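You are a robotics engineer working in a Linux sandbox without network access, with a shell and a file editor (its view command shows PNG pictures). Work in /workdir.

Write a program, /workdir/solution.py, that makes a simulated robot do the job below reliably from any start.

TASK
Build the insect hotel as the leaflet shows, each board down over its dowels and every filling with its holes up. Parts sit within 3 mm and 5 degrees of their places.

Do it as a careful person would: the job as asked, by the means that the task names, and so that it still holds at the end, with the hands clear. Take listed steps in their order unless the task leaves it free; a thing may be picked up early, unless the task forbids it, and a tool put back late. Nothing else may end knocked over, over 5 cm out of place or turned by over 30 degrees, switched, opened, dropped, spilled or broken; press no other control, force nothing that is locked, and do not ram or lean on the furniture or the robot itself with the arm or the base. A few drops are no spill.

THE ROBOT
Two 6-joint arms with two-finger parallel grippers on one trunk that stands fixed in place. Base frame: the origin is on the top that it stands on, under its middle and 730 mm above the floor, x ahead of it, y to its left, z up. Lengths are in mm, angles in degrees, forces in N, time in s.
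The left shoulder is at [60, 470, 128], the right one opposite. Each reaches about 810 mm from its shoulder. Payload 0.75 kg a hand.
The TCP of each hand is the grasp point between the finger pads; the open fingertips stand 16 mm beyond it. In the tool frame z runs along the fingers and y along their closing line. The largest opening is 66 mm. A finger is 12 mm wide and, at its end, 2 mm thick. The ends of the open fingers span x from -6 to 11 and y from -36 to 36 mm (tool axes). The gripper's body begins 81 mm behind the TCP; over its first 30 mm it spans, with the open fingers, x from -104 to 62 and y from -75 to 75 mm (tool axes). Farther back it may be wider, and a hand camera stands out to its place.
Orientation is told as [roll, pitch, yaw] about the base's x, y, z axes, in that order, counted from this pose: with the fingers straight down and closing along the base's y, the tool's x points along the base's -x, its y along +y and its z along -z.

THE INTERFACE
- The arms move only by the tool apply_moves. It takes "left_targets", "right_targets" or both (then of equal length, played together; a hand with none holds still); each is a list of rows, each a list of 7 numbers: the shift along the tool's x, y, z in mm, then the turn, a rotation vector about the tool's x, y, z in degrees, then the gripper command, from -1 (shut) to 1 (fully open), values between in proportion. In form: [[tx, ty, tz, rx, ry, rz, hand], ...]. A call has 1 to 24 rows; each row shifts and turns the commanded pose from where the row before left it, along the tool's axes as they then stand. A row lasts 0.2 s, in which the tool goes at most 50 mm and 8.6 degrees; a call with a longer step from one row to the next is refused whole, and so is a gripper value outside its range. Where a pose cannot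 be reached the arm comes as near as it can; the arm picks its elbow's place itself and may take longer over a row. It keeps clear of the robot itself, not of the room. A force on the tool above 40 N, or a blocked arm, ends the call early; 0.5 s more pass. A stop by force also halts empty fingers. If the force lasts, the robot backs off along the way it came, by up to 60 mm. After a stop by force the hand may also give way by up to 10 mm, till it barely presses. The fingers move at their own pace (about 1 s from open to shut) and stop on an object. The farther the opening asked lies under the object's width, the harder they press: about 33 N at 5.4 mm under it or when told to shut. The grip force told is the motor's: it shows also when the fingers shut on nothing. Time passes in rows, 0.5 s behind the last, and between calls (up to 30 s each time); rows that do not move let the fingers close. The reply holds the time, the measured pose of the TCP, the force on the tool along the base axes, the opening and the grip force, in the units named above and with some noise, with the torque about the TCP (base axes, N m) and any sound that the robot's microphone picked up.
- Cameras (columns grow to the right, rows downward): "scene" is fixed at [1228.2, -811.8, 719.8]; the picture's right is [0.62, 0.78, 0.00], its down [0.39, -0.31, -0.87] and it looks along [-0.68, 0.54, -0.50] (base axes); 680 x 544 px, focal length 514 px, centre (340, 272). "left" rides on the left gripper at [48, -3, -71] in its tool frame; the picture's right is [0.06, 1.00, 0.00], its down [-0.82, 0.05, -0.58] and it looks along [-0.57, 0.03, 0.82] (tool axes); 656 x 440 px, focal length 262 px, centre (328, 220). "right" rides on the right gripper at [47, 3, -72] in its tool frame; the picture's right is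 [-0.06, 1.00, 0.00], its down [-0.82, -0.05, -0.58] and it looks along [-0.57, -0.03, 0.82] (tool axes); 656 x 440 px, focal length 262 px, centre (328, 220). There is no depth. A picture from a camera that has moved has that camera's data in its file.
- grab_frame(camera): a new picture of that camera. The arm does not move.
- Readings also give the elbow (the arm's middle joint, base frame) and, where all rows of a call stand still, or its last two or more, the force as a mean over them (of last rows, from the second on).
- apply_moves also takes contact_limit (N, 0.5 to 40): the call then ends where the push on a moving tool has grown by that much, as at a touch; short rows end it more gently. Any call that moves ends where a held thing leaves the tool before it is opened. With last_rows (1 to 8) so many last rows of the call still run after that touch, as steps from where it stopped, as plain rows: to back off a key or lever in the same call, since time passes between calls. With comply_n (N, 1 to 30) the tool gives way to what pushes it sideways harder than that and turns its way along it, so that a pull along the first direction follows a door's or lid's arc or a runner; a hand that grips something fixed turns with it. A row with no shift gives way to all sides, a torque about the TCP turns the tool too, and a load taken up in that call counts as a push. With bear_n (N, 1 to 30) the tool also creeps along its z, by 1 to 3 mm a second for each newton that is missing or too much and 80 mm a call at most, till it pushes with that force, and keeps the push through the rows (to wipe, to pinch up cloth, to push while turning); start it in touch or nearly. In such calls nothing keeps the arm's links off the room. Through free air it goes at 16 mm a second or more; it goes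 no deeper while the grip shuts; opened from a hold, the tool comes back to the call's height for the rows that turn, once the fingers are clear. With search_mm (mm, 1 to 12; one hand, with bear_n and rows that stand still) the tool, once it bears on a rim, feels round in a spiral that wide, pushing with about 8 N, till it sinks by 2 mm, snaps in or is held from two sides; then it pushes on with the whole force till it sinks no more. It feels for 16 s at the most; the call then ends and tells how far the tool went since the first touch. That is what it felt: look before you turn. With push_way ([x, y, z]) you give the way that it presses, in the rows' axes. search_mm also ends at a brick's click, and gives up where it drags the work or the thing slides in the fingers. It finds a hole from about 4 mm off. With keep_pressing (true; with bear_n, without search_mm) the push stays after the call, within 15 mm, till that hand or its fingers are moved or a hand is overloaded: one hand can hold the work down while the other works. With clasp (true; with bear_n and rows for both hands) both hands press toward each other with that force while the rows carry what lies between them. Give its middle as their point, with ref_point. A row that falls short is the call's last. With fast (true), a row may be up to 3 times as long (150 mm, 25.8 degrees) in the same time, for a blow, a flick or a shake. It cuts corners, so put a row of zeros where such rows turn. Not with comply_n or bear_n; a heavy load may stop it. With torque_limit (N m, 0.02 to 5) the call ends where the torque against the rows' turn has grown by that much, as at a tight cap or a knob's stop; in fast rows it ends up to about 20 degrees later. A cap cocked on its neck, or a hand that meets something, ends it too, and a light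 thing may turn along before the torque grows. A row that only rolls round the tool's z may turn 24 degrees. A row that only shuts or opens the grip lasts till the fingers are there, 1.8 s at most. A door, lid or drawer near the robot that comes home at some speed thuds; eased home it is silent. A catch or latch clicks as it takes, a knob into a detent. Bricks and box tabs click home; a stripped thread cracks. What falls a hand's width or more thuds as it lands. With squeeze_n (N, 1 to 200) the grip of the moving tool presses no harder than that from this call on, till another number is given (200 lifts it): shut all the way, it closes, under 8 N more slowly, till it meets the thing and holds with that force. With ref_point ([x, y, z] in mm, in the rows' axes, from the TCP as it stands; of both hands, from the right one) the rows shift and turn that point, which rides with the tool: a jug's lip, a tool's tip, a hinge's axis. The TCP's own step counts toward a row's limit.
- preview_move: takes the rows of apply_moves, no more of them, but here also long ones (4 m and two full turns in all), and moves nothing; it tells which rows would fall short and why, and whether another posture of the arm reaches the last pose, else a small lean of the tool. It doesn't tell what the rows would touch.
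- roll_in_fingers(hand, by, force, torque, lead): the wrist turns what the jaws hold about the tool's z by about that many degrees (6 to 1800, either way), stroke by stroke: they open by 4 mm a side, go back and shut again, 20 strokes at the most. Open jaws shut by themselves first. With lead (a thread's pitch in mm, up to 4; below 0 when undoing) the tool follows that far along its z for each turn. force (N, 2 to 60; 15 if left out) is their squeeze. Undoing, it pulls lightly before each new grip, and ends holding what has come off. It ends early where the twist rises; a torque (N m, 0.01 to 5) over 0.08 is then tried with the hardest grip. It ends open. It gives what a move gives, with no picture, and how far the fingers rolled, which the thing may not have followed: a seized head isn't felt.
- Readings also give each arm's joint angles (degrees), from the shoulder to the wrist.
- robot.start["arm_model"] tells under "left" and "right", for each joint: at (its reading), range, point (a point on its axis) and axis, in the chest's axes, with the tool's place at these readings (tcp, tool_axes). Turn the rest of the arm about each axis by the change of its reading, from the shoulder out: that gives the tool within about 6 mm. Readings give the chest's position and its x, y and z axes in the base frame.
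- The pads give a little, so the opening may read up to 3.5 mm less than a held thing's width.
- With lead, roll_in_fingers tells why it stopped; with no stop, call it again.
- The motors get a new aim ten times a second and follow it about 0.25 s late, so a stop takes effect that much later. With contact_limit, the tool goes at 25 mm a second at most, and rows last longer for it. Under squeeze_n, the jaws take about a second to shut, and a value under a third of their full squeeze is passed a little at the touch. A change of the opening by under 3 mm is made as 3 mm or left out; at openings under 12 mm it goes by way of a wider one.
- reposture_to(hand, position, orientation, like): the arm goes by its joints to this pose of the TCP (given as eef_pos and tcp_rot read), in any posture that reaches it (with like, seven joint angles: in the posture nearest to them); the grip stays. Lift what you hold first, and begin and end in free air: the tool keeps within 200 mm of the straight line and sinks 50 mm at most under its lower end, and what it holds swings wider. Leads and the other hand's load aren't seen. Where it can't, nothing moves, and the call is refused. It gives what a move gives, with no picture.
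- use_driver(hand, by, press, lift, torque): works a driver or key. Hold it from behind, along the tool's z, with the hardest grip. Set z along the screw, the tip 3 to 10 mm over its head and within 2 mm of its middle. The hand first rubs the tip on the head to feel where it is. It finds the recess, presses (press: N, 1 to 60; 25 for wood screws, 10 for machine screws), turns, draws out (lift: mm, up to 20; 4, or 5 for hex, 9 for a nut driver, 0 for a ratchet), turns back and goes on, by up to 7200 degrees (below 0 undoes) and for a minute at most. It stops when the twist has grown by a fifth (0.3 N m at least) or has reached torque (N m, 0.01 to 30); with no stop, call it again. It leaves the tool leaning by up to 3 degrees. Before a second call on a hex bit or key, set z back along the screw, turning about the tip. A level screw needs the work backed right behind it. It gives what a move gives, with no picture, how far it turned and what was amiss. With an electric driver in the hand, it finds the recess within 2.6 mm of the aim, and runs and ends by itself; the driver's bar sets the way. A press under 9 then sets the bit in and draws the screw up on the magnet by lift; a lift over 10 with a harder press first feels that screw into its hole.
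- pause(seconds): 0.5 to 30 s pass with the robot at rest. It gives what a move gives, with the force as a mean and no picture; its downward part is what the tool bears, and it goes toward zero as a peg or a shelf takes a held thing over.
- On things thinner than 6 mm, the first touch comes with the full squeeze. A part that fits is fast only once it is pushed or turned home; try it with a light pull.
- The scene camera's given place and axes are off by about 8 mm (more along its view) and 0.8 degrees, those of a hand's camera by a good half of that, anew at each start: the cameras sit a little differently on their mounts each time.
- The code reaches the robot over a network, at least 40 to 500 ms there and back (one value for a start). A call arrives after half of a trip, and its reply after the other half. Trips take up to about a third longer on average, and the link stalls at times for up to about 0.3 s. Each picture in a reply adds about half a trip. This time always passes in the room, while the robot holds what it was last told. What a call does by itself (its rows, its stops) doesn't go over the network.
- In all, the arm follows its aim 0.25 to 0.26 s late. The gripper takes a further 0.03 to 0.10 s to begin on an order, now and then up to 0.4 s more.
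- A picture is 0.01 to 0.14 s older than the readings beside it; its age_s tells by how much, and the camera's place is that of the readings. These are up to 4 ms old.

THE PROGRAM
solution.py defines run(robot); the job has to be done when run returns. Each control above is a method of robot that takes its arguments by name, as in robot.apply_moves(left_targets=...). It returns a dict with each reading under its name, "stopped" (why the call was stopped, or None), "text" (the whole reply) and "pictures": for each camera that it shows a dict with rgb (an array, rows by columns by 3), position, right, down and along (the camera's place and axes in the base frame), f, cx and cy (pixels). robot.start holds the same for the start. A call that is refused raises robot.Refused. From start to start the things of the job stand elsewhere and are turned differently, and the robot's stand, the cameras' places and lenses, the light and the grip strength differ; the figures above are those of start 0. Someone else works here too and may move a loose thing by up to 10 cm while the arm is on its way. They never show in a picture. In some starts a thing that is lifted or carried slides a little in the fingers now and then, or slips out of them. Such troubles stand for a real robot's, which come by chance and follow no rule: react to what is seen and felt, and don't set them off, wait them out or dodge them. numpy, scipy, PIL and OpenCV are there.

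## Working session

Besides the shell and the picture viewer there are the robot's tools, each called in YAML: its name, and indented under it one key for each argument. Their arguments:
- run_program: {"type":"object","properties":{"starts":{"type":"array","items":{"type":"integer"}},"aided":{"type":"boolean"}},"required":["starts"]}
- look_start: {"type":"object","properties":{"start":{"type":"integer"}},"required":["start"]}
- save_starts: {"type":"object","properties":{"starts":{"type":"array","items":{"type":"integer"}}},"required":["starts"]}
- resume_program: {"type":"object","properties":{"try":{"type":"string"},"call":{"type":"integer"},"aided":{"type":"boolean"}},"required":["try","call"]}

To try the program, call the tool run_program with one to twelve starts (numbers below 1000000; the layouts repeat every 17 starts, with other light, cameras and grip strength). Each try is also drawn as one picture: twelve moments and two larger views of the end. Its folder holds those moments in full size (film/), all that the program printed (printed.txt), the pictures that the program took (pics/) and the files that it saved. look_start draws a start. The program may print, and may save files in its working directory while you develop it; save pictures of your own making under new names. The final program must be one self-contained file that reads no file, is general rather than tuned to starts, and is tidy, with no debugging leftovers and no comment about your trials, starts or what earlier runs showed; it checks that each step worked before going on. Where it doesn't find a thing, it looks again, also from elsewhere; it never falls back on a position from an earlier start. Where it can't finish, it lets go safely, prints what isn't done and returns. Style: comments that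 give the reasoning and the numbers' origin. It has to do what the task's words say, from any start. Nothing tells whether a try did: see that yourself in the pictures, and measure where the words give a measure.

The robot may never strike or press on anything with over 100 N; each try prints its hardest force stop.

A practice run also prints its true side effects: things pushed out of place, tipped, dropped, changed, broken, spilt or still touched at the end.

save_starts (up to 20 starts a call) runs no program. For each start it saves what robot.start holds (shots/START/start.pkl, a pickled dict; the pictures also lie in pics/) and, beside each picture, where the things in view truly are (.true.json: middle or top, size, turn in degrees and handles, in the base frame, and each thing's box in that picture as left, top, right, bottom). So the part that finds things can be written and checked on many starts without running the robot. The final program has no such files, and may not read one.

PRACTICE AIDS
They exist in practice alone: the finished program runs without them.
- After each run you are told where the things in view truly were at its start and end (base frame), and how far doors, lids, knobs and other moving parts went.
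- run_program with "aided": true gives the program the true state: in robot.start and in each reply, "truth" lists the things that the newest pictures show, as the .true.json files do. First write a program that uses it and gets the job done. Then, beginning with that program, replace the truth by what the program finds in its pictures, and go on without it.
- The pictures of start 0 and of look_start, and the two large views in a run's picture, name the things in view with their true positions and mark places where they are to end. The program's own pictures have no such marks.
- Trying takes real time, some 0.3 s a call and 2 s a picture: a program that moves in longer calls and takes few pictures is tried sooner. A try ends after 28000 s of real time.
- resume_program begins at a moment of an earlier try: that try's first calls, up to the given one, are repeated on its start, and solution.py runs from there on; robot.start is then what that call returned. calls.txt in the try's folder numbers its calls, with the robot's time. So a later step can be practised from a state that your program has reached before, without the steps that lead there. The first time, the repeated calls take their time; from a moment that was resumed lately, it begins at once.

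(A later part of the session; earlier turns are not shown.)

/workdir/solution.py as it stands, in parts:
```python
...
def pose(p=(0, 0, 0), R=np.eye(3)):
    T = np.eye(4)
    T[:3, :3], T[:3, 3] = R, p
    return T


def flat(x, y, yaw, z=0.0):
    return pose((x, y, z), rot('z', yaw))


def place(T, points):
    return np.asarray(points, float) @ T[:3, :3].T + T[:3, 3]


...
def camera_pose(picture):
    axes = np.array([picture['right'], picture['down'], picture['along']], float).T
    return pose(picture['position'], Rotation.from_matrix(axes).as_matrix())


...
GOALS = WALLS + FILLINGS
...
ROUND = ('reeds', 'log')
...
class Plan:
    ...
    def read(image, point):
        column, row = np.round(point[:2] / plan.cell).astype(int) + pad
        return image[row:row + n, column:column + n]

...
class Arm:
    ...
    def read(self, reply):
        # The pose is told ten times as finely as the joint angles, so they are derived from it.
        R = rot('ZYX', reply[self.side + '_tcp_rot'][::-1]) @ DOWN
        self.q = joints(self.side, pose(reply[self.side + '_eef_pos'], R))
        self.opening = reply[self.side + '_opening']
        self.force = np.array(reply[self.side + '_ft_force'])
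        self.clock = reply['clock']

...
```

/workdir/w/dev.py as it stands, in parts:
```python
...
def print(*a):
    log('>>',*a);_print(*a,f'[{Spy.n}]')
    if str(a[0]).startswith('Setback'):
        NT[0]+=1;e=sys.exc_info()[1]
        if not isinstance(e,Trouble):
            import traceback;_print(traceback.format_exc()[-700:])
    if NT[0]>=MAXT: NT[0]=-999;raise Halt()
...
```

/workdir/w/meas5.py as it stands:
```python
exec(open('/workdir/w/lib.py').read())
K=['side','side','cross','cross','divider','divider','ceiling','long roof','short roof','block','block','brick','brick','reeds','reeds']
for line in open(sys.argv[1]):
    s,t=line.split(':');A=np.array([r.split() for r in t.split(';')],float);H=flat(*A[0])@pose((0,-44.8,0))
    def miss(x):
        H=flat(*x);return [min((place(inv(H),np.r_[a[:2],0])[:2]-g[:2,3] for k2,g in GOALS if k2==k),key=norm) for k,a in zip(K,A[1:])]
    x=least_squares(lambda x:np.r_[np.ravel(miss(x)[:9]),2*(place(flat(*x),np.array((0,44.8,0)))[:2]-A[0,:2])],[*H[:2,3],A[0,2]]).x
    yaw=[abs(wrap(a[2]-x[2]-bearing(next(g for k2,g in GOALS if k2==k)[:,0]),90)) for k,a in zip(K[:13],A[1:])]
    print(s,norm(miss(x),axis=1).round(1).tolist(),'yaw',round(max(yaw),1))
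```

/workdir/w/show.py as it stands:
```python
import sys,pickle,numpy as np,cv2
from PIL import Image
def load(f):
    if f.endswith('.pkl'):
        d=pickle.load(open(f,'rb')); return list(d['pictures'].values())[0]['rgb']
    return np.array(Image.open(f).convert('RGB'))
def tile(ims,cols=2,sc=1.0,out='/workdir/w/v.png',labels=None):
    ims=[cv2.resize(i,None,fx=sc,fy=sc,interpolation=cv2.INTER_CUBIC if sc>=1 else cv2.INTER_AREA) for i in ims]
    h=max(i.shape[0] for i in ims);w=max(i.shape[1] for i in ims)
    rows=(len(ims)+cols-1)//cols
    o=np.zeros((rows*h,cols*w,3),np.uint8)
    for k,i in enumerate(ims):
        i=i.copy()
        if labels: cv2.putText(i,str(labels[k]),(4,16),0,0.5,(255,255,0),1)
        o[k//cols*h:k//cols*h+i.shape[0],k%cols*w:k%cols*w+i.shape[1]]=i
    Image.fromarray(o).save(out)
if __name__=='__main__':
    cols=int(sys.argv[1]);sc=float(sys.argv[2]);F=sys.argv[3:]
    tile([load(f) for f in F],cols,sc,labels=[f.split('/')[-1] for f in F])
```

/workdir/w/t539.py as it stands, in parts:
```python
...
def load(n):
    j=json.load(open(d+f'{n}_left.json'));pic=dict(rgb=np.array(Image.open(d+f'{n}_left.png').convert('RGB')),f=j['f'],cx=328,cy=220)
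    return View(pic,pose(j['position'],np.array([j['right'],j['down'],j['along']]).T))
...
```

run_program:
  starts: [559,560,561,562,563,564,565,567,568,572,573,575]

```text
start 559: the program ran to its end; ended at 2060 s after 1047 calls; force stops 0; side effects: none; picture: runs/053_start559/film.png
truly, at the start (base frame, mm): hotel back board middle [542.0, 34.0, 12.0], turned -9.0 degrees; hotel side board middle [575.0, -319.0, 37.0], turned 93.0 degrees; hotel side board middle [408.0, -329.0, 37.0], turned 93.0 degrees; hotel cross board middle [491.0, -324.0, 37.0], turned 93.0 degrees; hotel cross board middle [659.0, -314.0, 37.0], turned 93.0 degrees; hotel divider middle [586.0, -186.0, 37.0], turned 93.0 degrees; hotel divider middle [476.0, -193.0, 37.0], turned 93.0 degrees; hotel ceiling board middle [533.0, -322.0, 37.0], turned 93.0 degrees; long roof board middle [450.0, -326.0, 41.0], turned 93.0 degrees; short roof board middle [617.0, -317.0, 41.0], turned 93.0 degrees; drilled nest block middle [608.0, 259.0, 34.0], turned -3.0 degrees; drilled nest block middle [617.0, 373.0, 34.0], turned 15.0 degrees; clay nest brick middle [380.0, 296.0, 32.0], turned -40.0 degrees; clay nest brick middle [448.0, 493.0, 13.0], turned 1.0 degrees; reed bundle middle [357.0, 470.0, 13.0], turned -98.0 degrees; reed bundle middle [520.0, 237.0, 34.0], turned 89.0 degrees
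truly, at the end (base frame, mm): hotel back board middle [405.0, 28.0, 12.0], turned 112.0 degrees; hotel side board middle [477.0, -14.0, 40.0], turned -158.0 degrees; hotel side board middle [428.0, 108.0, 40.0], turned -158.0 degrees; hotel cross board middle [508.0, 69.0, 40.0], turned 111.0 degrees; hotel cross board middle [447.0, 45.0, 40.0], turned 112.0 degrees; hotel divider middle [416.0, 33.0, 40.0], turned -158.0 degrees; hotel divider middle [478.0, 57.0, 40.0], turned -158.0 degrees; hotel ceiling board middle [385.0, 20.0, 40.0], turned 112.0 degrees; long roof board middle [358.0, -35.0, 44.0], turned 157.0 degrees; short roof board middle [331.0, 48.0, 44.0], turned 67.0 degrees; drilled nest block middle [490.0, 26.0, 37.0], turned -68.0 degrees; drilled nest block middle [403.0, 63.0, 37.0], turned -68.0 degrees; clay nest brick middle [440.0, 7.0, 37.0], turned -68.0 degrees; clay nest brick middle [416.0, -4.0, 37.0], turned 111.0 degrees; reed bundle middle [447.0, 94.0, 37.0], turned -32.0 degrees; reed bundle middle [474.0, 104.0, 37.0], turned 76.0 degrees
Setback with 12 parts built in: the brick does not go in
The insect hotel is built.

start 560: the program ran to its end; ended at 1848 s after 826 calls; force stops 0; side effects: none; picture: runs/053_start560/film.png
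truly, at the start (base frame, mm): hotel back board middle [461.0, -55.0, 12.0], turned 88.0 degrees; hotel side board middle [573.0, -388.0, 37.0], turned 86.0 degrees; hotel side board middle [405.0, -376.0, 37.0], turned 86.0 degrees; hotel cross board middle [489.0, -382.0, 37.0], turned 86.0 degrees; hotel cross board middle [657.0, -394.0, 37.0], turned 86.0 degrees; hotel divider middle [600.0, -257.0, 37.0], turned 86.0 degrees; hotel divider middle [490.0, -250.0, 37.0], turned 86.0 degrees; hotel ceiling board middle [531.0, -385.0, 37.0], turned 86.0 degrees; long roof board middle [447.0, -379.0, 41.0], turned 86.0 degrees; short roof board middle [615.0, -391.0, 41.0], turned 86.0 degrees; drilled nest block middle [611.0, 83.0, 32.0], turned 9.0 degrees; drilled nest block middle [546.0, 230.0, 34.0], turned -90.0 degrees; clay nest brick middle [633.0, 285.0, 34.0], turned -43.0 degrees; clay nest brick middle [499.0, 312.0, 34.0], turned 84.0 degrees; reed bundle middle [608.0, 225.0, 34.0], turned 93.0 degrees; reed bundle middle [686.0, 148.0, 13.0], turned -94.0 degrees
truly, at the end (base frame, mm): hotel back board middle [430.0, -60.0, 12.0], turned 115.0 degrees; hotel side board middle [448.0, 22.0, 40.0], turned -155.0 degrees; hotel side board middle [504.0, -98.0, 40.0], turned 25.0 degrees; hotel cross board middle [530.0, -12.0, 40.0], turned -65.0 degrees; hotel cross board middle [471.0, -40.0, 40.0], turned 116.0 degrees; hotel divider middle [441.0, -54.0, 40.0], turned 26.0 degrees; hotel divider middle [501.0, -26.0, 40.0], turned 25.0 degrees; hotel ceiling board middle [411.0, -69.0, 40.0], turned 115.0 degrees; long roof board middle [387.0, -126.0, 44.0], turned -20.0 degrees; short roof board middle [354.0, -45.0, 44.0], turned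 70.0 degrees; drilled nest block middle [426.0, -25.0, 37.0], turned 25.0 degrees; drilled nest block middle [515.0, -57.0, 37.0], turned -155.0 degrees; clay nest brick middle [466.0, -78.0, 37.0], turned -64.0 degrees; clay nest brick middle [443.0, -91.0, 37.0], turned -64.0 degrees; reed bundle middle [505.0, -4.0, 37.0], turned 59.0 degrees; reed bundle middle [470.0, 11.0, 37.0], turned 16.0 degrees
Setback with 17 parts built in: the left arm stopped: stopped in row 6 (left hand): the held thing left the tool; the commanded pose is now the measured one
The insect hotel is built.

start 561: the program ran to its end; ended at 2191 s after 1133 calls; force stops 0; side effects: none; picture: runs/053_start561/film.png
truly, at the start (base frame, mm): hotel back board middle [498.0, 23.0, 12.0], turned -178.0 degrees; hotel side board middle [574.0, -310.0, 37.0], turned 88.0 degrees; hotel side board middle [407.0, -306.0, 37.0], turned 88.0 degrees; hotel cross board middle [490.0, -308.0, 37.0], turned 88.0 degrees; hotel cross board middle [658.0, -312.0, 37.0], turned 88.0 degrees; hotel divider middle [596.0, -179.0, 37.0], turned 88.0 degrees; hotel divider middle [486.0, -176.0, 37.0], turned 88.0 degrees; hotel ceiling board middle [532.0, -309.0, 37.0], turned 88.0 degrees; long roof board middle [449.0, -307.0, 41.0], turned 88.0 degrees; short roof board middle [616.0, -311.0, 41.0], turned 88.0 degrees; drilled nest block middle [592.0, 225.0, 34.0], turned 143.0 degrees; drilled nest block middle [543.0, 420.0, 34.0], turned -45.0 degrees; clay nest brick middle [513.0, 322.0, 34.0], turned -79.0 degrees; clay nest brick middle [687.0, 423.0, 13.0], turned -86.0 degrees; reed bundle middle [399.0, 432.0, 34.0], turned 131.0 degrees; reed bundle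 middle [509.0, 209.0, 34.0], turned 33.0 degrees
truly, at the end (base frame, mm): hotel back board middle [440.0, -11.0, 12.0], turned 106.0 degrees; hotel side board middle [472.0, 66.0, 40.0], turned -164.0 degrees; hotel side board middle [507.0, -61.0, 40.0], turned 16.0 degrees; hotel cross board middle [547.0, 19.0, 40.0], turned 106.0 degrees; hotel cross board middle [484.0, 1.0, 40.0], turned 106.0 degrees; hotel divider middle [451.0, -8.0, 40.0], turned -164.0 degrees; hotel divider middle [516.0, 10.0, 40.0], turned -164.0 degrees; hotel ceiling board middle [420.0, -17.0, 40.0], turned 106.0 degrees; long roof board middle [387.0, -69.0, 44.0], turned 151.0 degrees; short roof board middle [368.0, 17.0, 44.0], turned 60.0 degrees; drilled nest block middle [525.0, -23.0, 37.0], turned 106.0 degrees; drilled nest block middle [442.0, 24.0, 37.0], turned -75.0 degrees; clay nest brick middle [472.0, -36.0, 37.0], turned -74.0 degrees; clay nest brick middle [447.0, -43.0, 37.0], turned -74.0 degrees; reed bundle middle [497.0, 24.0, 37.0], turned 87.0 degrees; reed bundle middle [515.0, 58.0, 37.0], turned 28.0 degrees
Setback with 1 parts built in: a finger came down on something at the hotel
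Setback with 1 parts built in: the left arm stopped: stopped in row 5 (left hand): the held thing left the tool; the commanded pose is now the measured one
Setback with 1 parts built in: a finger came down on something at the hotel
Setback with 11 parts built in: the brick does not show where it was
Setback with 12 parts built in: the brick needs another grip
Setback with 12 parts built in: the brick has slid too far in the fingers
Setback with 12 parts built in: the left arm stopped: stopped in row 9 (left hand): the held thing left the tool; the commanded pose is now the measured one
Setback with 12 parts built in: the brick needs another grip
The insect hotel is built.

start 562: the program ran to its end; ended at 1400 s after 782 calls; force stops 0; side effects: none; picture: runs/053_start562/film.png
truly, at the start (base frame, mm): hotel back board middle [515.0, -78.0, 12.0], turned 85.0 degrees; hotel side board middle [573.0, -426.0, 37.0], turned 88.0 degrees; hotel side board middle [405.0, -420.0, 37.0], turned 88.0 degrees; hotel cross board middle [489.0, -423.0, 37.0], turned 88.0 degrees; hotel cross board middle [657.0, -429.0, 37.0], turned 88.0 degrees; hotel divider middle [596.0, -294.0, 37.0], turned 88.0 degrees; hotel divider middle [486.0, -290.0, 37.0], turned 88.0 degrees; hotel ceiling board middle [531.0, -424.0, 37.0], turned 88.0 degrees; long roof board middle [447.0, -421.0, 41.0], turned 88.0 degrees; short roof board middle [615.0, -427.0, 41.0], turned 88.0 degrees; drilled nest block middle [538.0, 75.0, 31.0], turned 101.0 degrees; drilled nest block middle [542.0, 331.0, 34.0], turned 97.0 degrees; clay nest brick middle [646.0, 347.0, 34.0], turned -156.0 degrees; clay nest brick middle [623.0, 264.0, 34.0], turned 150.0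 degrees; reed bundle middle [352.0, 261.0, 13.0], turned -83.0 degrees; reed bundle middle [546.0, 160.0, 34.0], turned -97.0 degrees
truly, at the end (base frame, mm): hotel back board middle [392.0, -58.0, 12.0], turned 115.0 degrees; hotel side board middle [467.0, -96.0, 40.0], turned 25.0 degrees; hotel side board middle [410.0, 24.0, 40.0], turned 25.0 degrees; hotel cross board middle [492.0, -11.0, 40.0], turned 115.0 degrees; hotel cross board middle [433.0, -38.0, 40.0], turned 115.0 degrees; hotel divider middle [403.0, -53.0, 40.0], turned 25.0 degrees; hotel divider middle [463.0, -25.0, 40.0], turned 25.0 degrees; hotel ceiling board middle [373.0, -67.0, 40.0], turned 115.0 degrees; long roof board middle [349.0, -124.0, 44.0], turned -20.0 degrees; short roof board middle [316.0, -43.0, 44.0], turned 70.0 degrees; drilled nest block middle [477.0, -55.0, 37.0], turned 115.0 degrees; drilled nest block middle [388.0, -23.0, 37.0], turned 25.0 degrees; clay nest brick middle [404.0, -88.0, 37.0], turned 115.0 degrees; clay nest brick middle [428.0, -78.0, 37.0], turned 115.0 degrees; reed bundle middle [430.0, 12.0, 37.0], turned -118.0 degrees; reed bundle middle [467.0, -2.0, 37.0], turned -103.0 degrees
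The insect hotel is built.

start 563: the simulator could not run this start; take another

start 564: the program ran to its end; ended at 1759 s after 811 calls; force stops 0; side effects: none; picture: runs/053_start564/film.png
truly, at the start (base frame, mm): hotel back board middle [509.0, -101.0, 12.0], turned 96.0 degrees; hotel side board middle [574.0, -427.0, 37.0], turned 88.0 degrees; hotel side board middle [406.0, -421.0, 37.0], turned 88.0 degrees; hotel cross board middle [490.0, -424.0, 37.0], turned 88.0 degrees; hotel cross board middle [658.0, -429.0, 37.0], turned 88.0 degrees; hotel divider middle [596.0, -295.0, 37.0], turned 88.0 degrees; hotel divider middle [486.0, -292.0, 37.0], turned 88.0 degrees; hotel ceiling board middle [532.0, -425.0, 37.0], turned 88.0 degrees; long roof board middle [448.0, -423.0, 41.0], turned 88.0 degrees; short roof board middle [616.0, -428.0, 41.0], turned 88.0 degrees; drilled nest block middle [621.0, 166.0, 34.0], turned 113.0 degrees; drilled nest block middle [470.0, 309.0, 34.0], turned 149.0 degrees; clay nest brick middle [619.0, 324.0, 34.0], turned 30.0 degrees; clay nest brick middle [397.0, 231.0, 34.0], turned 98.0 degrees; reed bundle middle [686.0, 246.0, 13.0], turned 87.0 degrees; reed bundle middle [554.0, 76.0, 25.0], turned 149.0 degrees
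truly, at the end (base frame, mm): hotel back board middle [429.0, -61.0, 12.0], turned 114.0 degrees; hotel side board middle [449.0, 20.0, 40.0], turned 24.0 degrees; hotel side board middle [503.0, -101.0, 40.0], turned 24.0 degrees; hotel cross board middle [530.0, -16.0, 40.0], turned 114.0 degrees; hotel cross board middle [471.0, -42.0, 40.0], turned 114.0 degrees; hotel divider middle [440.0, -56.0, 40.0], turned 24.0 degrees; hotel divider middle [501.0, -29.0, 40.0], turned 24.0 degrees; hotel ceiling board middle [410.0, -70.0, 40.0], turned 114.0 degrees; long roof board middle [385.0, -126.0, 44.0], turned -21.0 degrees; short roof board middle [354.0, -44.0, 44.0], turned 69.0 degrees; drilled nest block middle [514.0, -60.0, 37.0], turned 114.0 degrees; drilled nest block middle [426.0, -26.0, 37.0], turned 114.0 degrees; clay nest brick middle [465.0, -81.0, 37.0], turned -66.0 degrees; clay nest brick middle [441.0, -91.0, 37.0], turned 114.0 degrees; reed bundle middle [469.0, 9.0, 37.0], turned -122.0 degrees; reed bundle middle [505.0, -6.0, 37.0], turned 134.0 degrees
The insect hotel is built.

start 565: the program ran to its end; ended at 1853 s after 905 calls; force stops 0; side effects: none; picture: runs/053_start565/film.png
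truly, at the start (base frame, mm): hotel back board middle [403.0, -2.0, 12.0], turned -29.0 degrees; hotel side board middle [179.0, -266.0, 37.0], turned 43.0 degrees; hotel side board middle [65.0, -144.0, 37.0], turned 43.0 degrees; hotel cross board middle [122.0, -205.0, 37.0], turned 43.0 degrees; hotel cross board middle [237.0, -327.0, 37.0], turned 43.0 degrees; hotel divider middle [288.0, -189.0, 37.0], turned 43.0 degrees; hotel divider middle [213.0, -109.0, 37.0], turned 43.0 degrees; hotel ceiling board middle [151.0, -235.0, 37.0], turned 43.0 degrees; long roof board middle [93.0, -174.0, 41.0], turned 43.0 degrees; short roof board middle [208.0, -297.0, 41.0], turned 43.0 degrees; drilled nest block middle [657.0, 74.0, 34.0], turned -133.0 degrees; drilled nest block middle [674.0, 321.0, 34.0], turned -83.0 degrees; clay nest brick middle [715.0, 226.0, 34.0], turned -70.0 degrees; clay nest brick middle [574.0, 317.0, 34.0], turned -96.0 degrees; reed bundle middle [704.0, 140.0, 34.0], turned -177.0 degrees; reed bundle middle [541.0, 163.0, 34.0], turned -175.0 degrees
truly, at the end (base frame, mm): hotel back board middle [391.0, -30.0, 12.0], turned -109.0 degrees; hotel side board middle [321.0, -76.0, 40.0], turned -19.0 degrees; hotel side board middle [365.0, 49.0, 40.0], turned -19.0 degrees; hotel cross board middle [287.0, 7.0, 40.0], turned 70.0 degrees; hotel cross board middle [349.0, -15.0, 40.0], turned 71.0 degrees; hotel divider middle [318.0, -4.0, 40.0], turned -19.0 degrees; hotel divider middle [380.0, -26.0, 40.0], turned -19.0 degrees; hotel ceiling board middle [411.0, -37.0, 40.0], turned 71.0 degrees; long roof board middle [468.0, -13.0, 44.0], turned -64.0 degrees; short roof board middle [435.0, -95.0, 44.0], turned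 25.0 degrees; drilled nest block middle [330.0, 28.0, 37.0], turned 161.0 degrees; drilled nest block middle [370.0, -58.0, 37.0], turned 161.0 degrees; clay nest brick middle [379.0, 9.0, 37.0], turned -109.0 degrees; clay nest brick middle [404.0, 1.0, 37.0], turned -110.0 degrees; reed bundle middle [300.0, -19.0, 37.0], turned 155.0 degrees; reed bundle middle [316.0, -54.0, 37.0], turned 149.0 degrees
Setback with 16 parts built in: the reeds has slid too far in the fingers
The insect hotel is built.

start 567: the program ran to its end; ended at 2102 s after 1114 calls; force stops 0; side effects: none; picture: runs/053_start567/film.png
truly, at the start (base frame, mm): hotel back board middle [537.0, -46.0, 12.0], turned 93.0 degrees; hotel side board middle [612.0, -358.0, 37.0], turned 89.0 degrees; hotel side board middle [444.0, -354.0, 37.0], turned 89.0 degrees; hotel cross board middle [528.0, -356.0, 37.0], turned 89.0 degrees; hotel cross board middle [696.0, -360.0, 37.0], turned 89.0 degrees; hotel divider middle [633.0, -226.0, 37.0], turned 89.0 degrees; hotel divider middle [523.0, -224.0, 37.0], turned 89.0 degrees; hotel ceiling board middle [570.0, -357.0, 37.0], turned 89.0 degrees; long roof board middle [486.0, -355.0, 41.0], turned 89.0 degrees; short roof board middle [654.0, -359.0, 41.0], turned 89.0 degrees; drilled nest block middle [705.0, 124.0, 30.0], turned 108.0 degrees; drilled nest block middle [624.0, 388.0, 34.0], turned 143.0 degrees; clay nest brick middle [495.0, 387.0, 34.0], turned -155.0 degrees; clay nest brick middle [490.0, 262.0, 34.0], turned 126.0 degrees; reed bundle middle [408.0, 360.0, 13.0], turned -94.0 degrees; reed bundle middle [563.0, 105.0, 25.0], turned -142.0 degrees
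truly, at the end (base frame, mm): hotel back board middle [474.0, 21.0, 12.0], turned 54.0 degrees; hotel side board middle [476.0, -63.0, 40.0], turned -36.0 degrees; hotel side board middle [554.0, 45.0, 40.0], turned 144.0 degrees; hotel cross board middle [564.0, -44.0, 40.0], turned 54.0 degrees; hotel cross board middle [510.0, -5.0, 40.0], turned 54.0 degrees; hotel divider middle [483.0, 14.0, 40.0], turned 144.0 degrees; hotel divider middle [537.0, -25.0, 40.0], turned 145.0 degrees; hotel ceiling board middle [456.0, 33.0, 40.0], turned 54.0 degrees; long roof board middle [395.0, 26.0, 44.0], turned 99.0 degrees; short roof board middle [450.0, 94.0, 44.0], turned 9.0 degrees; drilled nest block middle [502.0, 42.0, 37.0], turned 54.0 degrees; drilled nest block middle [517.0, -52.0, 37.0], turned 144.0 degrees; clay nest brick middle [453.0, -5.0, 37.0], turned -126.0 degrees; clay nest brick middle [474.0, -20.0, 37.0], turned 54.0 degrees; reed bundle middle [553.0, 21.0, 37.0], turned -70.0 degrees; reed bundle middle [559.0, -18.0, 37.0], turned -137.0 degrees
Setback with 3 parts built in: a finger came down on something at the cross
Setback with 8 parts built in: a finger came down on something at the short roof
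Setback with 8 parts built in: the short roof has its holes elsewhere
Setback with 14 parts built in: the left arm does not reach
The insect hotel is built.

start 568: the program ran to its end; ended at 2388 s after 1116 calls; force stops 0; side effects: none; picture: runs/053_start568/film.png
truly, at the start (base frame, mm): hotel back board middle [333.0, 17.0, 12.0], turned 38.0 degrees; hotel side board middle [188.0, -271.0, 37.0], turned 47.0 degrees; hotel side board middle [65.0, -156.0, 37.0], turned 47.0 degrees; hotel cross board middle [126.0, -214.0, 37.0], turned 47.0 degrees; hotel cross board middle [249.0, -328.0, 37.0], turned 47.0 degrees; hotel divider middle [291.0, -187.0, 37.0], turned 47.0 degrees; hotel divider middle [211.0, -112.0, 37.0], turned 47.0 degrees; hotel ceiling board middle [157.0, -242.0, 37.0], turned 47.0 degrees; long roof board middle [96.0, -185.0, 41.0], turned 47.0 degrees; short roof board middle [218.0, -300.0, 41.0], turned 47.0 degrees; drilled nest block middle [579.0, 16.0, 30.0], turned -137.0 degrees; drilled nest block middle [640.0, 292.0, 34.0], turned 114.0 degrees; clay nest brick middle [481.0, 320.0, 25.0], turned -137.0 degrees; clay nest brick middle [564.0, 254.0, 34.0], turned -135.0 degrees; reed bundle middle [660.0, 153.0, 34.0], turned 48.0 degrees; reed bundle middle [515.0, 184.0, 34.0], turned 133.0 degrees
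truly, at the end (base frame, mm): hotel back board middle [356.0, -8.0, 12.0], turned 84.0 degrees; hotel side board middle [414.0, 52.0, 40.0], turned 174.0 degrees; hotel side board middle [400.0, -80.0, 40.0], turned 174.0 degrees; hotel cross board middle [467.0, -20.0, 40.0], turned 84.0 degrees; hotel cross board middle [401.0, -13.0, 40.0], turned 84.0 degrees; hotel divider middle [434.0, -17.0, 40.0], turned -6.0 degrees; hotel divider middle [368.0, -9.0, 40.0], turned -6.0 degrees; hotel ceiling board middle [335.0, -6.0, 40.0], turned 84.0 degrees; long roof board middle [285.0, -42.0, 44.0], turned 129.0 degrees; short roof board middle [299.0, 44.0, 44.0], turned 38.0 degrees; drilled nest block middle [371.0, 23.0, 37.0], turned 174.0 degrees; drilled nest block middle [430.0, -51.0, 37.0], turned 84.0 degrees; clay nest brick middle [378.0, -43.0, 37.0], turned -96.0 degrees; clay nest brick middle [352.0, -41.0, 37.0], turned -96.0 degrees; reed bundle middle [423.0, 3.0, 37.0], turned 28.0 degrees; reed bundle middle [425.0, 31.0, 37.0], turned 88.0 degrees
Setback with 10 parts built in: the block does not show where it was
Setback with 11 parts built in: the left arm stopped: stopped in row 5 (left hand): the held thing left the tool; the commanded pose is now the measured one
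The insect hotel is built.

start 572: the simulator could not run this start; take another

start 573: the program ran to its end; ended at 1886 s after 1109 calls; force stops 0; side effects: none; picture: runs/053_start573/film.png
truly, at the start (base frame, mm): hotel back board middle [523.0, -50.0, 12.0], turned 85.0 degrees; hotel side board middle [613.0, -353.0, 37.0], turned 91.0 degrees; hotel side board middle [445.0, -356.0, 37.0], turned 91.0 degrees; hotel cross board middle [529.0, -354.0, 37.0], turned 91.0 degrees; hotel cross board middle [697.0, -351.0, 37.0], turned 91.0 degrees; hotel divider middle [629.0, -221.0, 37.0], turned 91.0 degrees; hotel divider middle [519.0, -222.0, 37.0], turned 91.0 degrees; hotel ceiling board middle [571.0, -354.0, 37.0], turned 91.0 degrees; long roof board middle [487.0, -355.0, 41.0], turned 91.0 degrees; short roof board middle [655.0, -352.0, 41.0], turned 91.0 degrees; drilled nest block middle [529.0, 167.0, 34.0], turned -13.0 degrees; drilled nest block middle [542.0, 382.0, 34.0], turned -51.0 degrees; clay nest brick middle [678.0, 260.0, 34.0], turned 44.0 degrees; clay nest brick middle [471.0, 300.0, 34.0], turned 62.0 degrees; reed bundle middle [612.0, 399.0, 34.0], turned 150.0 degrees; reed bundle middle [728.0, 135.0, 25.0], turned -78.0 degrees
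truly, at the end (base frame, mm): hotel back board middle [472.0, -33.0, 12.0], turned 131.0 degrees; hotel side board middle [554.0, -50.0, 40.0], turned 41.0 degrees; hotel side board middle [468.0, 51.0, 40.0], turned -139.0 degrees; hotel cross board middle [557.0, 39.0, 40.0], turned 131.0 degrees; hotel cross board middle [506.0, -4.0, 40.0], turned 131.0 degrees; hotel divider middle [481.0, -25.0, 40.0], turned -139.0 degrees; hotel divider middle [531.0, 18.0, 40.0], turned -139.0 degrees; hotel ceiling board middle [456.0, -47.0, 40.0], turned 131.0 degrees; long roof board middle [448.0, -107.0, 44.0], turned 176.0 degrees; short roof board middle [394.0, -38.0, 44.0], turned 86.0 degrees; drilled nest block middle [554.0, -7.0, 37.0], turned -49.0 degrees; drilled nest block middle [459.0, 0.0, 37.0], turned -49.0 degrees; clay nest brick middle [512.0, -41.0, 37.0], turned -49.0 degrees; clay nest brick middle [492.0, -59.0, 37.0], turned 131.0 degrees; reed bundle middle [509.0, 23.0, 37.0], turned 118.0 degrees; reed bundle middle [493.0, 45.0, 37.0], turned -76.0 degrees
Setback with 15 parts built in: the reeds needs another grip
Setback with 15 parts built in: the left arm stopped: stopped in row 6 (left hand): the held thing left the tool; the commanded pose is now the measured one
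Setback with 18 parts built in: a finger came down on something at the leaflet
The insect hotel is built.

start 575: the program ran to its end; ended at 2006 s after 944 calls; force stops 0; side effects: none; picture: runs/053_start575/film.png
truly, at the start (base frame, mm): hotel back board middle [604.0, 32.0, 12.0], turned 7.0 degrees; hotel side board middle [572.0, -298.0, 37.0], turned 95.0 degrees; hotel side board middle [405.0, -312.0, 37.0], turned 95.0 degrees; hotel cross board middle [489.0, -305.0, 37.0], turned 95.0 degrees; hotel cross board middle [656.0, -290.0, 37.0], turned 95.0 degrees; hotel divider middle [579.0, -165.0, 37.0], turned 95.0 degrees; hotel divider middle [469.0, -174.0, 37.0], turned 95.0 degrees; hotel ceiling board middle [530.0, -301.0, 37.0], turned 95.0 degrees; long roof board middle [447.0, -308.0, 41.0], turned 95.0 degrees; short roof board middle [614.0, -294.0, 41.0], turned 95.0 degrees; drilled nest block middle [676.0, 337.0, 30.0], turned 176.0 degrees; drilled nest block middle [520.0, 413.0, 34.0], turned 94.0 degrees; clay nest brick middle [649.0, 464.0, 32.0], turned 83.0 degrees; clay nest brick middle [429.0, 353.0, 34.0], turned -144.0 degrees; reed bundle middle [454.0, 451.0, 34.0], turned -64.0 degrees; reed bundle middle [675.0, 255.0, 25.0], turned 163.0 degrees
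truly, at the end (base frame, mm): hotel back board middle [467.0, 49.0, 12.0], turned 103.0 degrees; hotel side board middle [532.0, -4.0, 40.0], turned -167.0 degrees; hotel side board middle [502.0, 125.0, 40.0], turned -167.0 degrees; hotel cross board middle [575.0, 74.0, 40.0], turned 103.0 degrees; hotel cross board middle [511.0, 59.0, 40.0], turned 103.0 degrees; hotel divider middle [478.0, 52.0, 40.0], turned -167.0 degrees; hotel divider middle [543.0, 67.0, 40.0], turned -166.0 degrees; hotel ceiling board middle [446.0, 44.0, 40.0], turned 103.0 degrees; long roof board middle [412.0, -7.0, 44.0], turned 148.0 degrees; short roof board middle [396.0, 79.0, 44.0], turned 58.0 degrees; drilled nest block middle [551.0, 34.0, 37.0], turned 103.0 degrees; drilled nest block middle [470.0, 84.0, 37.0], turned 13.0 degrees; clay nest brick middle [472.0, 16.0, 37.0], turned -77.0 degrees; clay nest brick middle [499.0, 22.0, 37.0], turned -77.0 degrees; reed bundle middle [520.0, 110.0, 37.0], turned -109.0 degrees; reed bundle middle [552.0, 88.0, 37.0], turned 114.0 degrees
Setback with 0 parts built in: the right arm stopped: stopped in row 3 (right hand): the held thing left the tool; the commanded pose is now the measured one
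Setback with 2 parts built in: the right arm stopped: stopped in row 6 (right hand): the held thing left the tool; the commanded pose is now the measured one
The insect hotel is built.
```

```bash
cd /workdir && export OMP_NUM_THREADS=1 OPENBLAS_NUM_THREADS=1 && cat > w/end053.txt <<'E'
559:405 28 112;477 -14 -158;428 108 -158;508 69 111;447 45 112;416 33 -158;478 57 -158;385 20 112;358 -35 157;331 48 67;490 26 -68;403 63 -68;440 7 -68;416 -4 111;447 94 0;474 104 0
560:430 -60 115;448 22 -155;504 -98 25;530 -12 -65;471 -40 116;441 -54 26;501 -26 25;411 -69 115;387 -126 -20;354 -45 70;426 -25 25;515 -57 -155;466 -78 -64;443 -91 -64;505 -4 0;470 11 0
561:440 -11 106;472 66 -164;507 -61 16;547 19 106;484 1 106;451 -8 -164;516 10 -164;420 -17 106;387 -69 151;368 17 60;525 -23 106;442 24 -75;472 -36 -74;447 -43 -74;497 24 0;515 58 0
562:392 -58 115;467 -96 25;410 24 25;492 -11 115;433 -38 115;403 -53 25;463 -25 25;373 -67 115;349 -124 -20;316 -43 70;477 -55 115;388 -23 25;404 -88 115;428 -78 115;430 12 0;467 -2 0
564:429 -61 114;449 20 24;503 -101 24;530 -16 114;471 -42 114;440 -56 24;501 -29 24;410 -70 114;385 -126 -21;354 -44 69;514 -60 114;426 -26 114;465 -81 -66;441 -91 114;469 9 0;505 -6 0
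565:391 -30 -109;321 -76 -19;365 49 -19;287 7 70;349 -15 71;318 -4 -19;380 -26 -19;411 -37 71;468 -13 -64;435 -95 25;330 28 161;370 -58 161;379 9 -109;404 1 -110;300 -19 0;316 -54 0
567:474 21 54;476 -63 -36;554 45 144;564 -44 54;510 -5 54;483 14 144;537 -25 145;456 33 54;395 26 99;450 94 9;502 42 54;517 -52 144;453 -5 -126;474 -20 54;553 21 0;559 -18 0
568:356 -8 84;414 52 174;400 -80 174;467 -20 84;401 -13 84;434 -17 -6;368 -9 -6;335 -6 84;285 -42 129;299 44 38;371 23 174;430 -51 84;378 -43 -96;352 -41 -96;423 3 0;425 31 0
573:472 -33 131;554 -50 41;468 51 -139;557 39 131;506 -4 131;481 -25 -139;531 18 -139;456 -47 131;448 -107 176;394 -38 86;554 -7 -49;459 0 -49;512 -41 -49;492 -59 131;509 23 0;493 45 0
575:467 49 103;532 -4 -167;502 125 -167;575 74 103;511 59 103;478 52 -167;543 67 -166;446 44 103;412 -7 148;396 79 58;551 34 103;470 84 13;472 16 -77;499 22 -77;520 110 0;552 88 0
E
python3 w/meas5.py w/end053.txt; python3 - <<'E'
exec(open('/workdir/w/lib.py').read())
rows=[]
for line in open('/workdir/w/end053.txt'):
    s,t=line.split(':');H=flat(*map(float,t.split(';')[0].split()))@pose((0,-44.8,0))
    P=sorted(glob.glob(f'/workdir/runs/053_start{s}/pics/*.png'),key=lambda f:int(f.split('/')[-1].split('_')[0]));ims=[]
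    for kind in ROUND:
        p=place(H,np.mean([place(T,50*Z) for k,T in GOALS if k==kind],0))
        for f in P[::-1]:
            j=json.load(open(f[:-3]+'json'));q=np.array([j['right'],j['down'],j['along']])@(p-j['position']);uv=262*q[:2]/q[2]
            if 90<q[2]<240 and abs(uv[0])<45 and -110<uv[1]<-30: break
        im=cv2.imread(f)[0:290,138:518].copy();cv2.putText(im,f'{s} {f.split("/")[-1][:-4]}',(3,15),0,.5,(0,255,255),2);ims.append(im)
    rows.append(np.hstack(ims))
cv2.imwrite('/workdir/w/end0.png',np.vstack([np.hstack(rows[k:k+2]) for k in range(0,10,2)]))
E
cmp solution.py runs/053_start575/solution.py && echo same; grep -nE "open\(|pickle|imread|imwrite|truth|np\.load|json|TODO|debug" solution.py; grep -n "print(" solution.py; grep -niE "#.*(start [0-9]|trial|earlier run|practice)" solution.py; grep -nE "^(import|from) " solution.py
```

```text
559 [0.5, 0.3, 0.2, 0.3, 0.5, 0.5, 0.6, 0.4, 1.0, 0.4, 1.0, 0.9, 0.9, 1.4, 1.6] yaw 0.7
560 [0.4, 0.5, 0.4, 0.6, 0.7, 0.7, 0.2, 0.4, 0.4, 0.7, 0.9, 1.3, 0.8, 1.3, 2.0] yaw 0.6
561 [0.4, 0.1, 0.4, 0.5, 0.7, 0.7, 0.4, 0.2, 0.3, 1.3, 0.9, 1.5, 0.6, 1.0, 0.9] yaw 0.5
562 [0.7, 0.5, 0.6, 0.8, 0.2, 0.5, 0.1, 0.4, 0.3, 0.6, 0.8, 0.9, 1.6, 0.7, 0.9] yaw 0.2
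564 [0.1, 0.6, 0.6, 1.0, 0.2, 0.6, 0.5, 0.3, 0.6, 0.6, 0.7, 0.9, 0.8, 1.3, 0.1] yaw 0.0
565 [0.6, 0.2, 0.4, 0.2, 0.3, 0.1, 0.2, 0.3, 0.6, 1.6, 1.3, 0.9, 0.6, 1.8, 1.8] yaw 0.5
567 [0.7, 0.5, 0.3, 0.4, 0.4, 0.3, 0.6, 0.1, 0.8, 1.5, 0.9, 0.2, 1.3, 0.1, 1.3] yaw 0.7
568 [0.1, 0.8, 0.6, 0.2, 0.6, 0.5, 0.2, 0.4, 0.6, 0.7, 1.6, 0.7, 1.0, 1.4, 0.3] yaw 0.8
573 [0.5, 0.5, 0.5, 0.3, 0.1, 0.5, 0.6, 1.0, 0.4, 1.4, 0.7, 0.8, 0.1, 1.0, 2.2] yaw 0.6
575 [0.4, 0.6, 0.3, 0.3, 0.8, 0.3, 0.5, 0.6, 0.6, 0.8, 1.1, 1.2, 0.7, 1.4, 0.9] yaw 0.7
same
2736:                print(f'Setback with {len(self.built)} parts built in: {error}')
2777:    print('Not done: ' + '; '.join(job.faults) if job.faults else 'The insect hotel is built.')
7:import functools
8:import itertools
9:import math
10:from collections import Counter, namedtuple
12:import cv2
13:import numpy as np
14:from scipy.optimize import least_squares
15:from scipy.sparse import csr_matrix
16:from scipy.sparse.csgraph import dijkstra
17:from scipy.spatial import ConvexHull, KDTree
18:from scipy.spatial.transform import Rotation
```

View /workdir/w/end0.png

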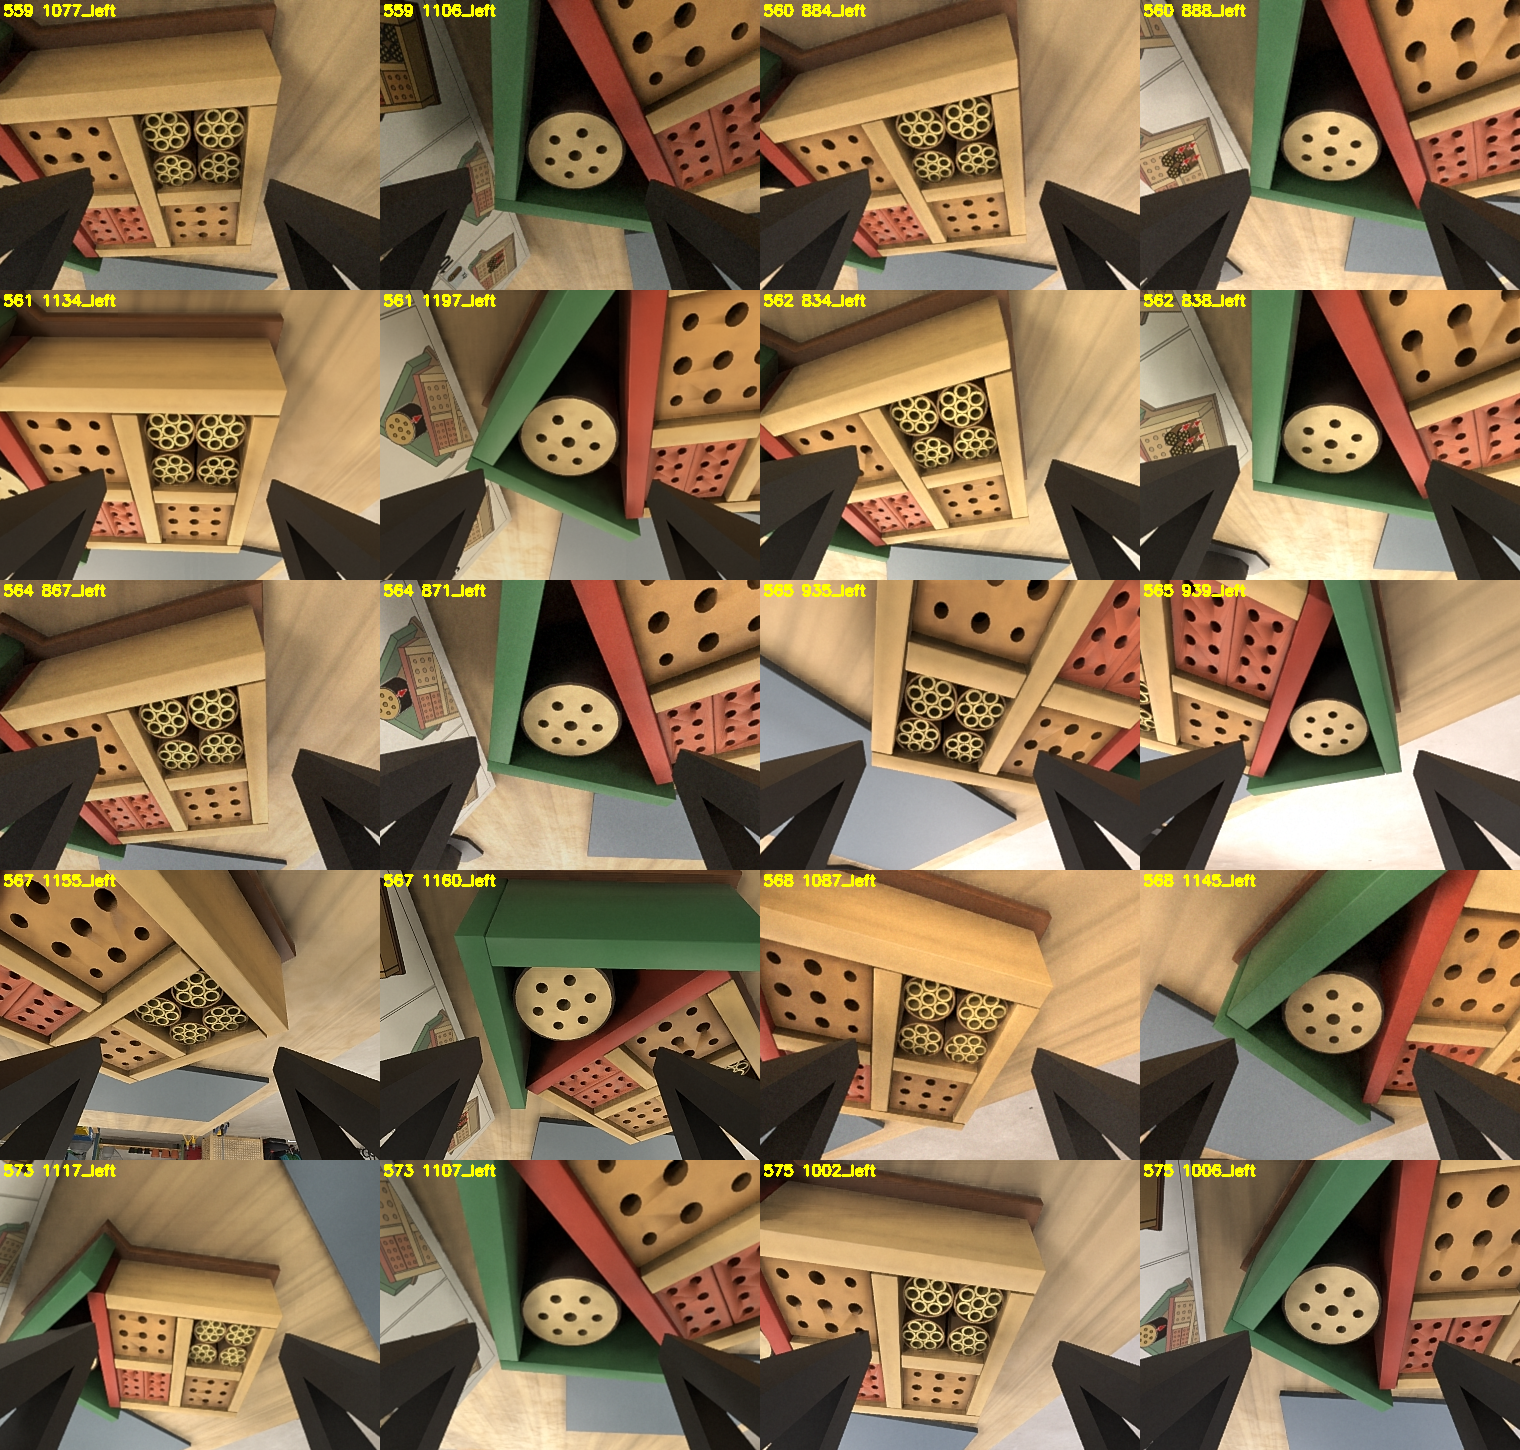

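```bash
cd /workdir && cmp solution.py clean_053.py && echo "same as tested version" && python3 -c "import ast;ast.parse(open('solution.py').read());print('parses')" && wc -l solution.py && grep -nE "open\(|pickle|truth|imwrite|np\.load|np\.save" solution.py | head
```

```text
same as tested version
parses
2777 solution.py
```

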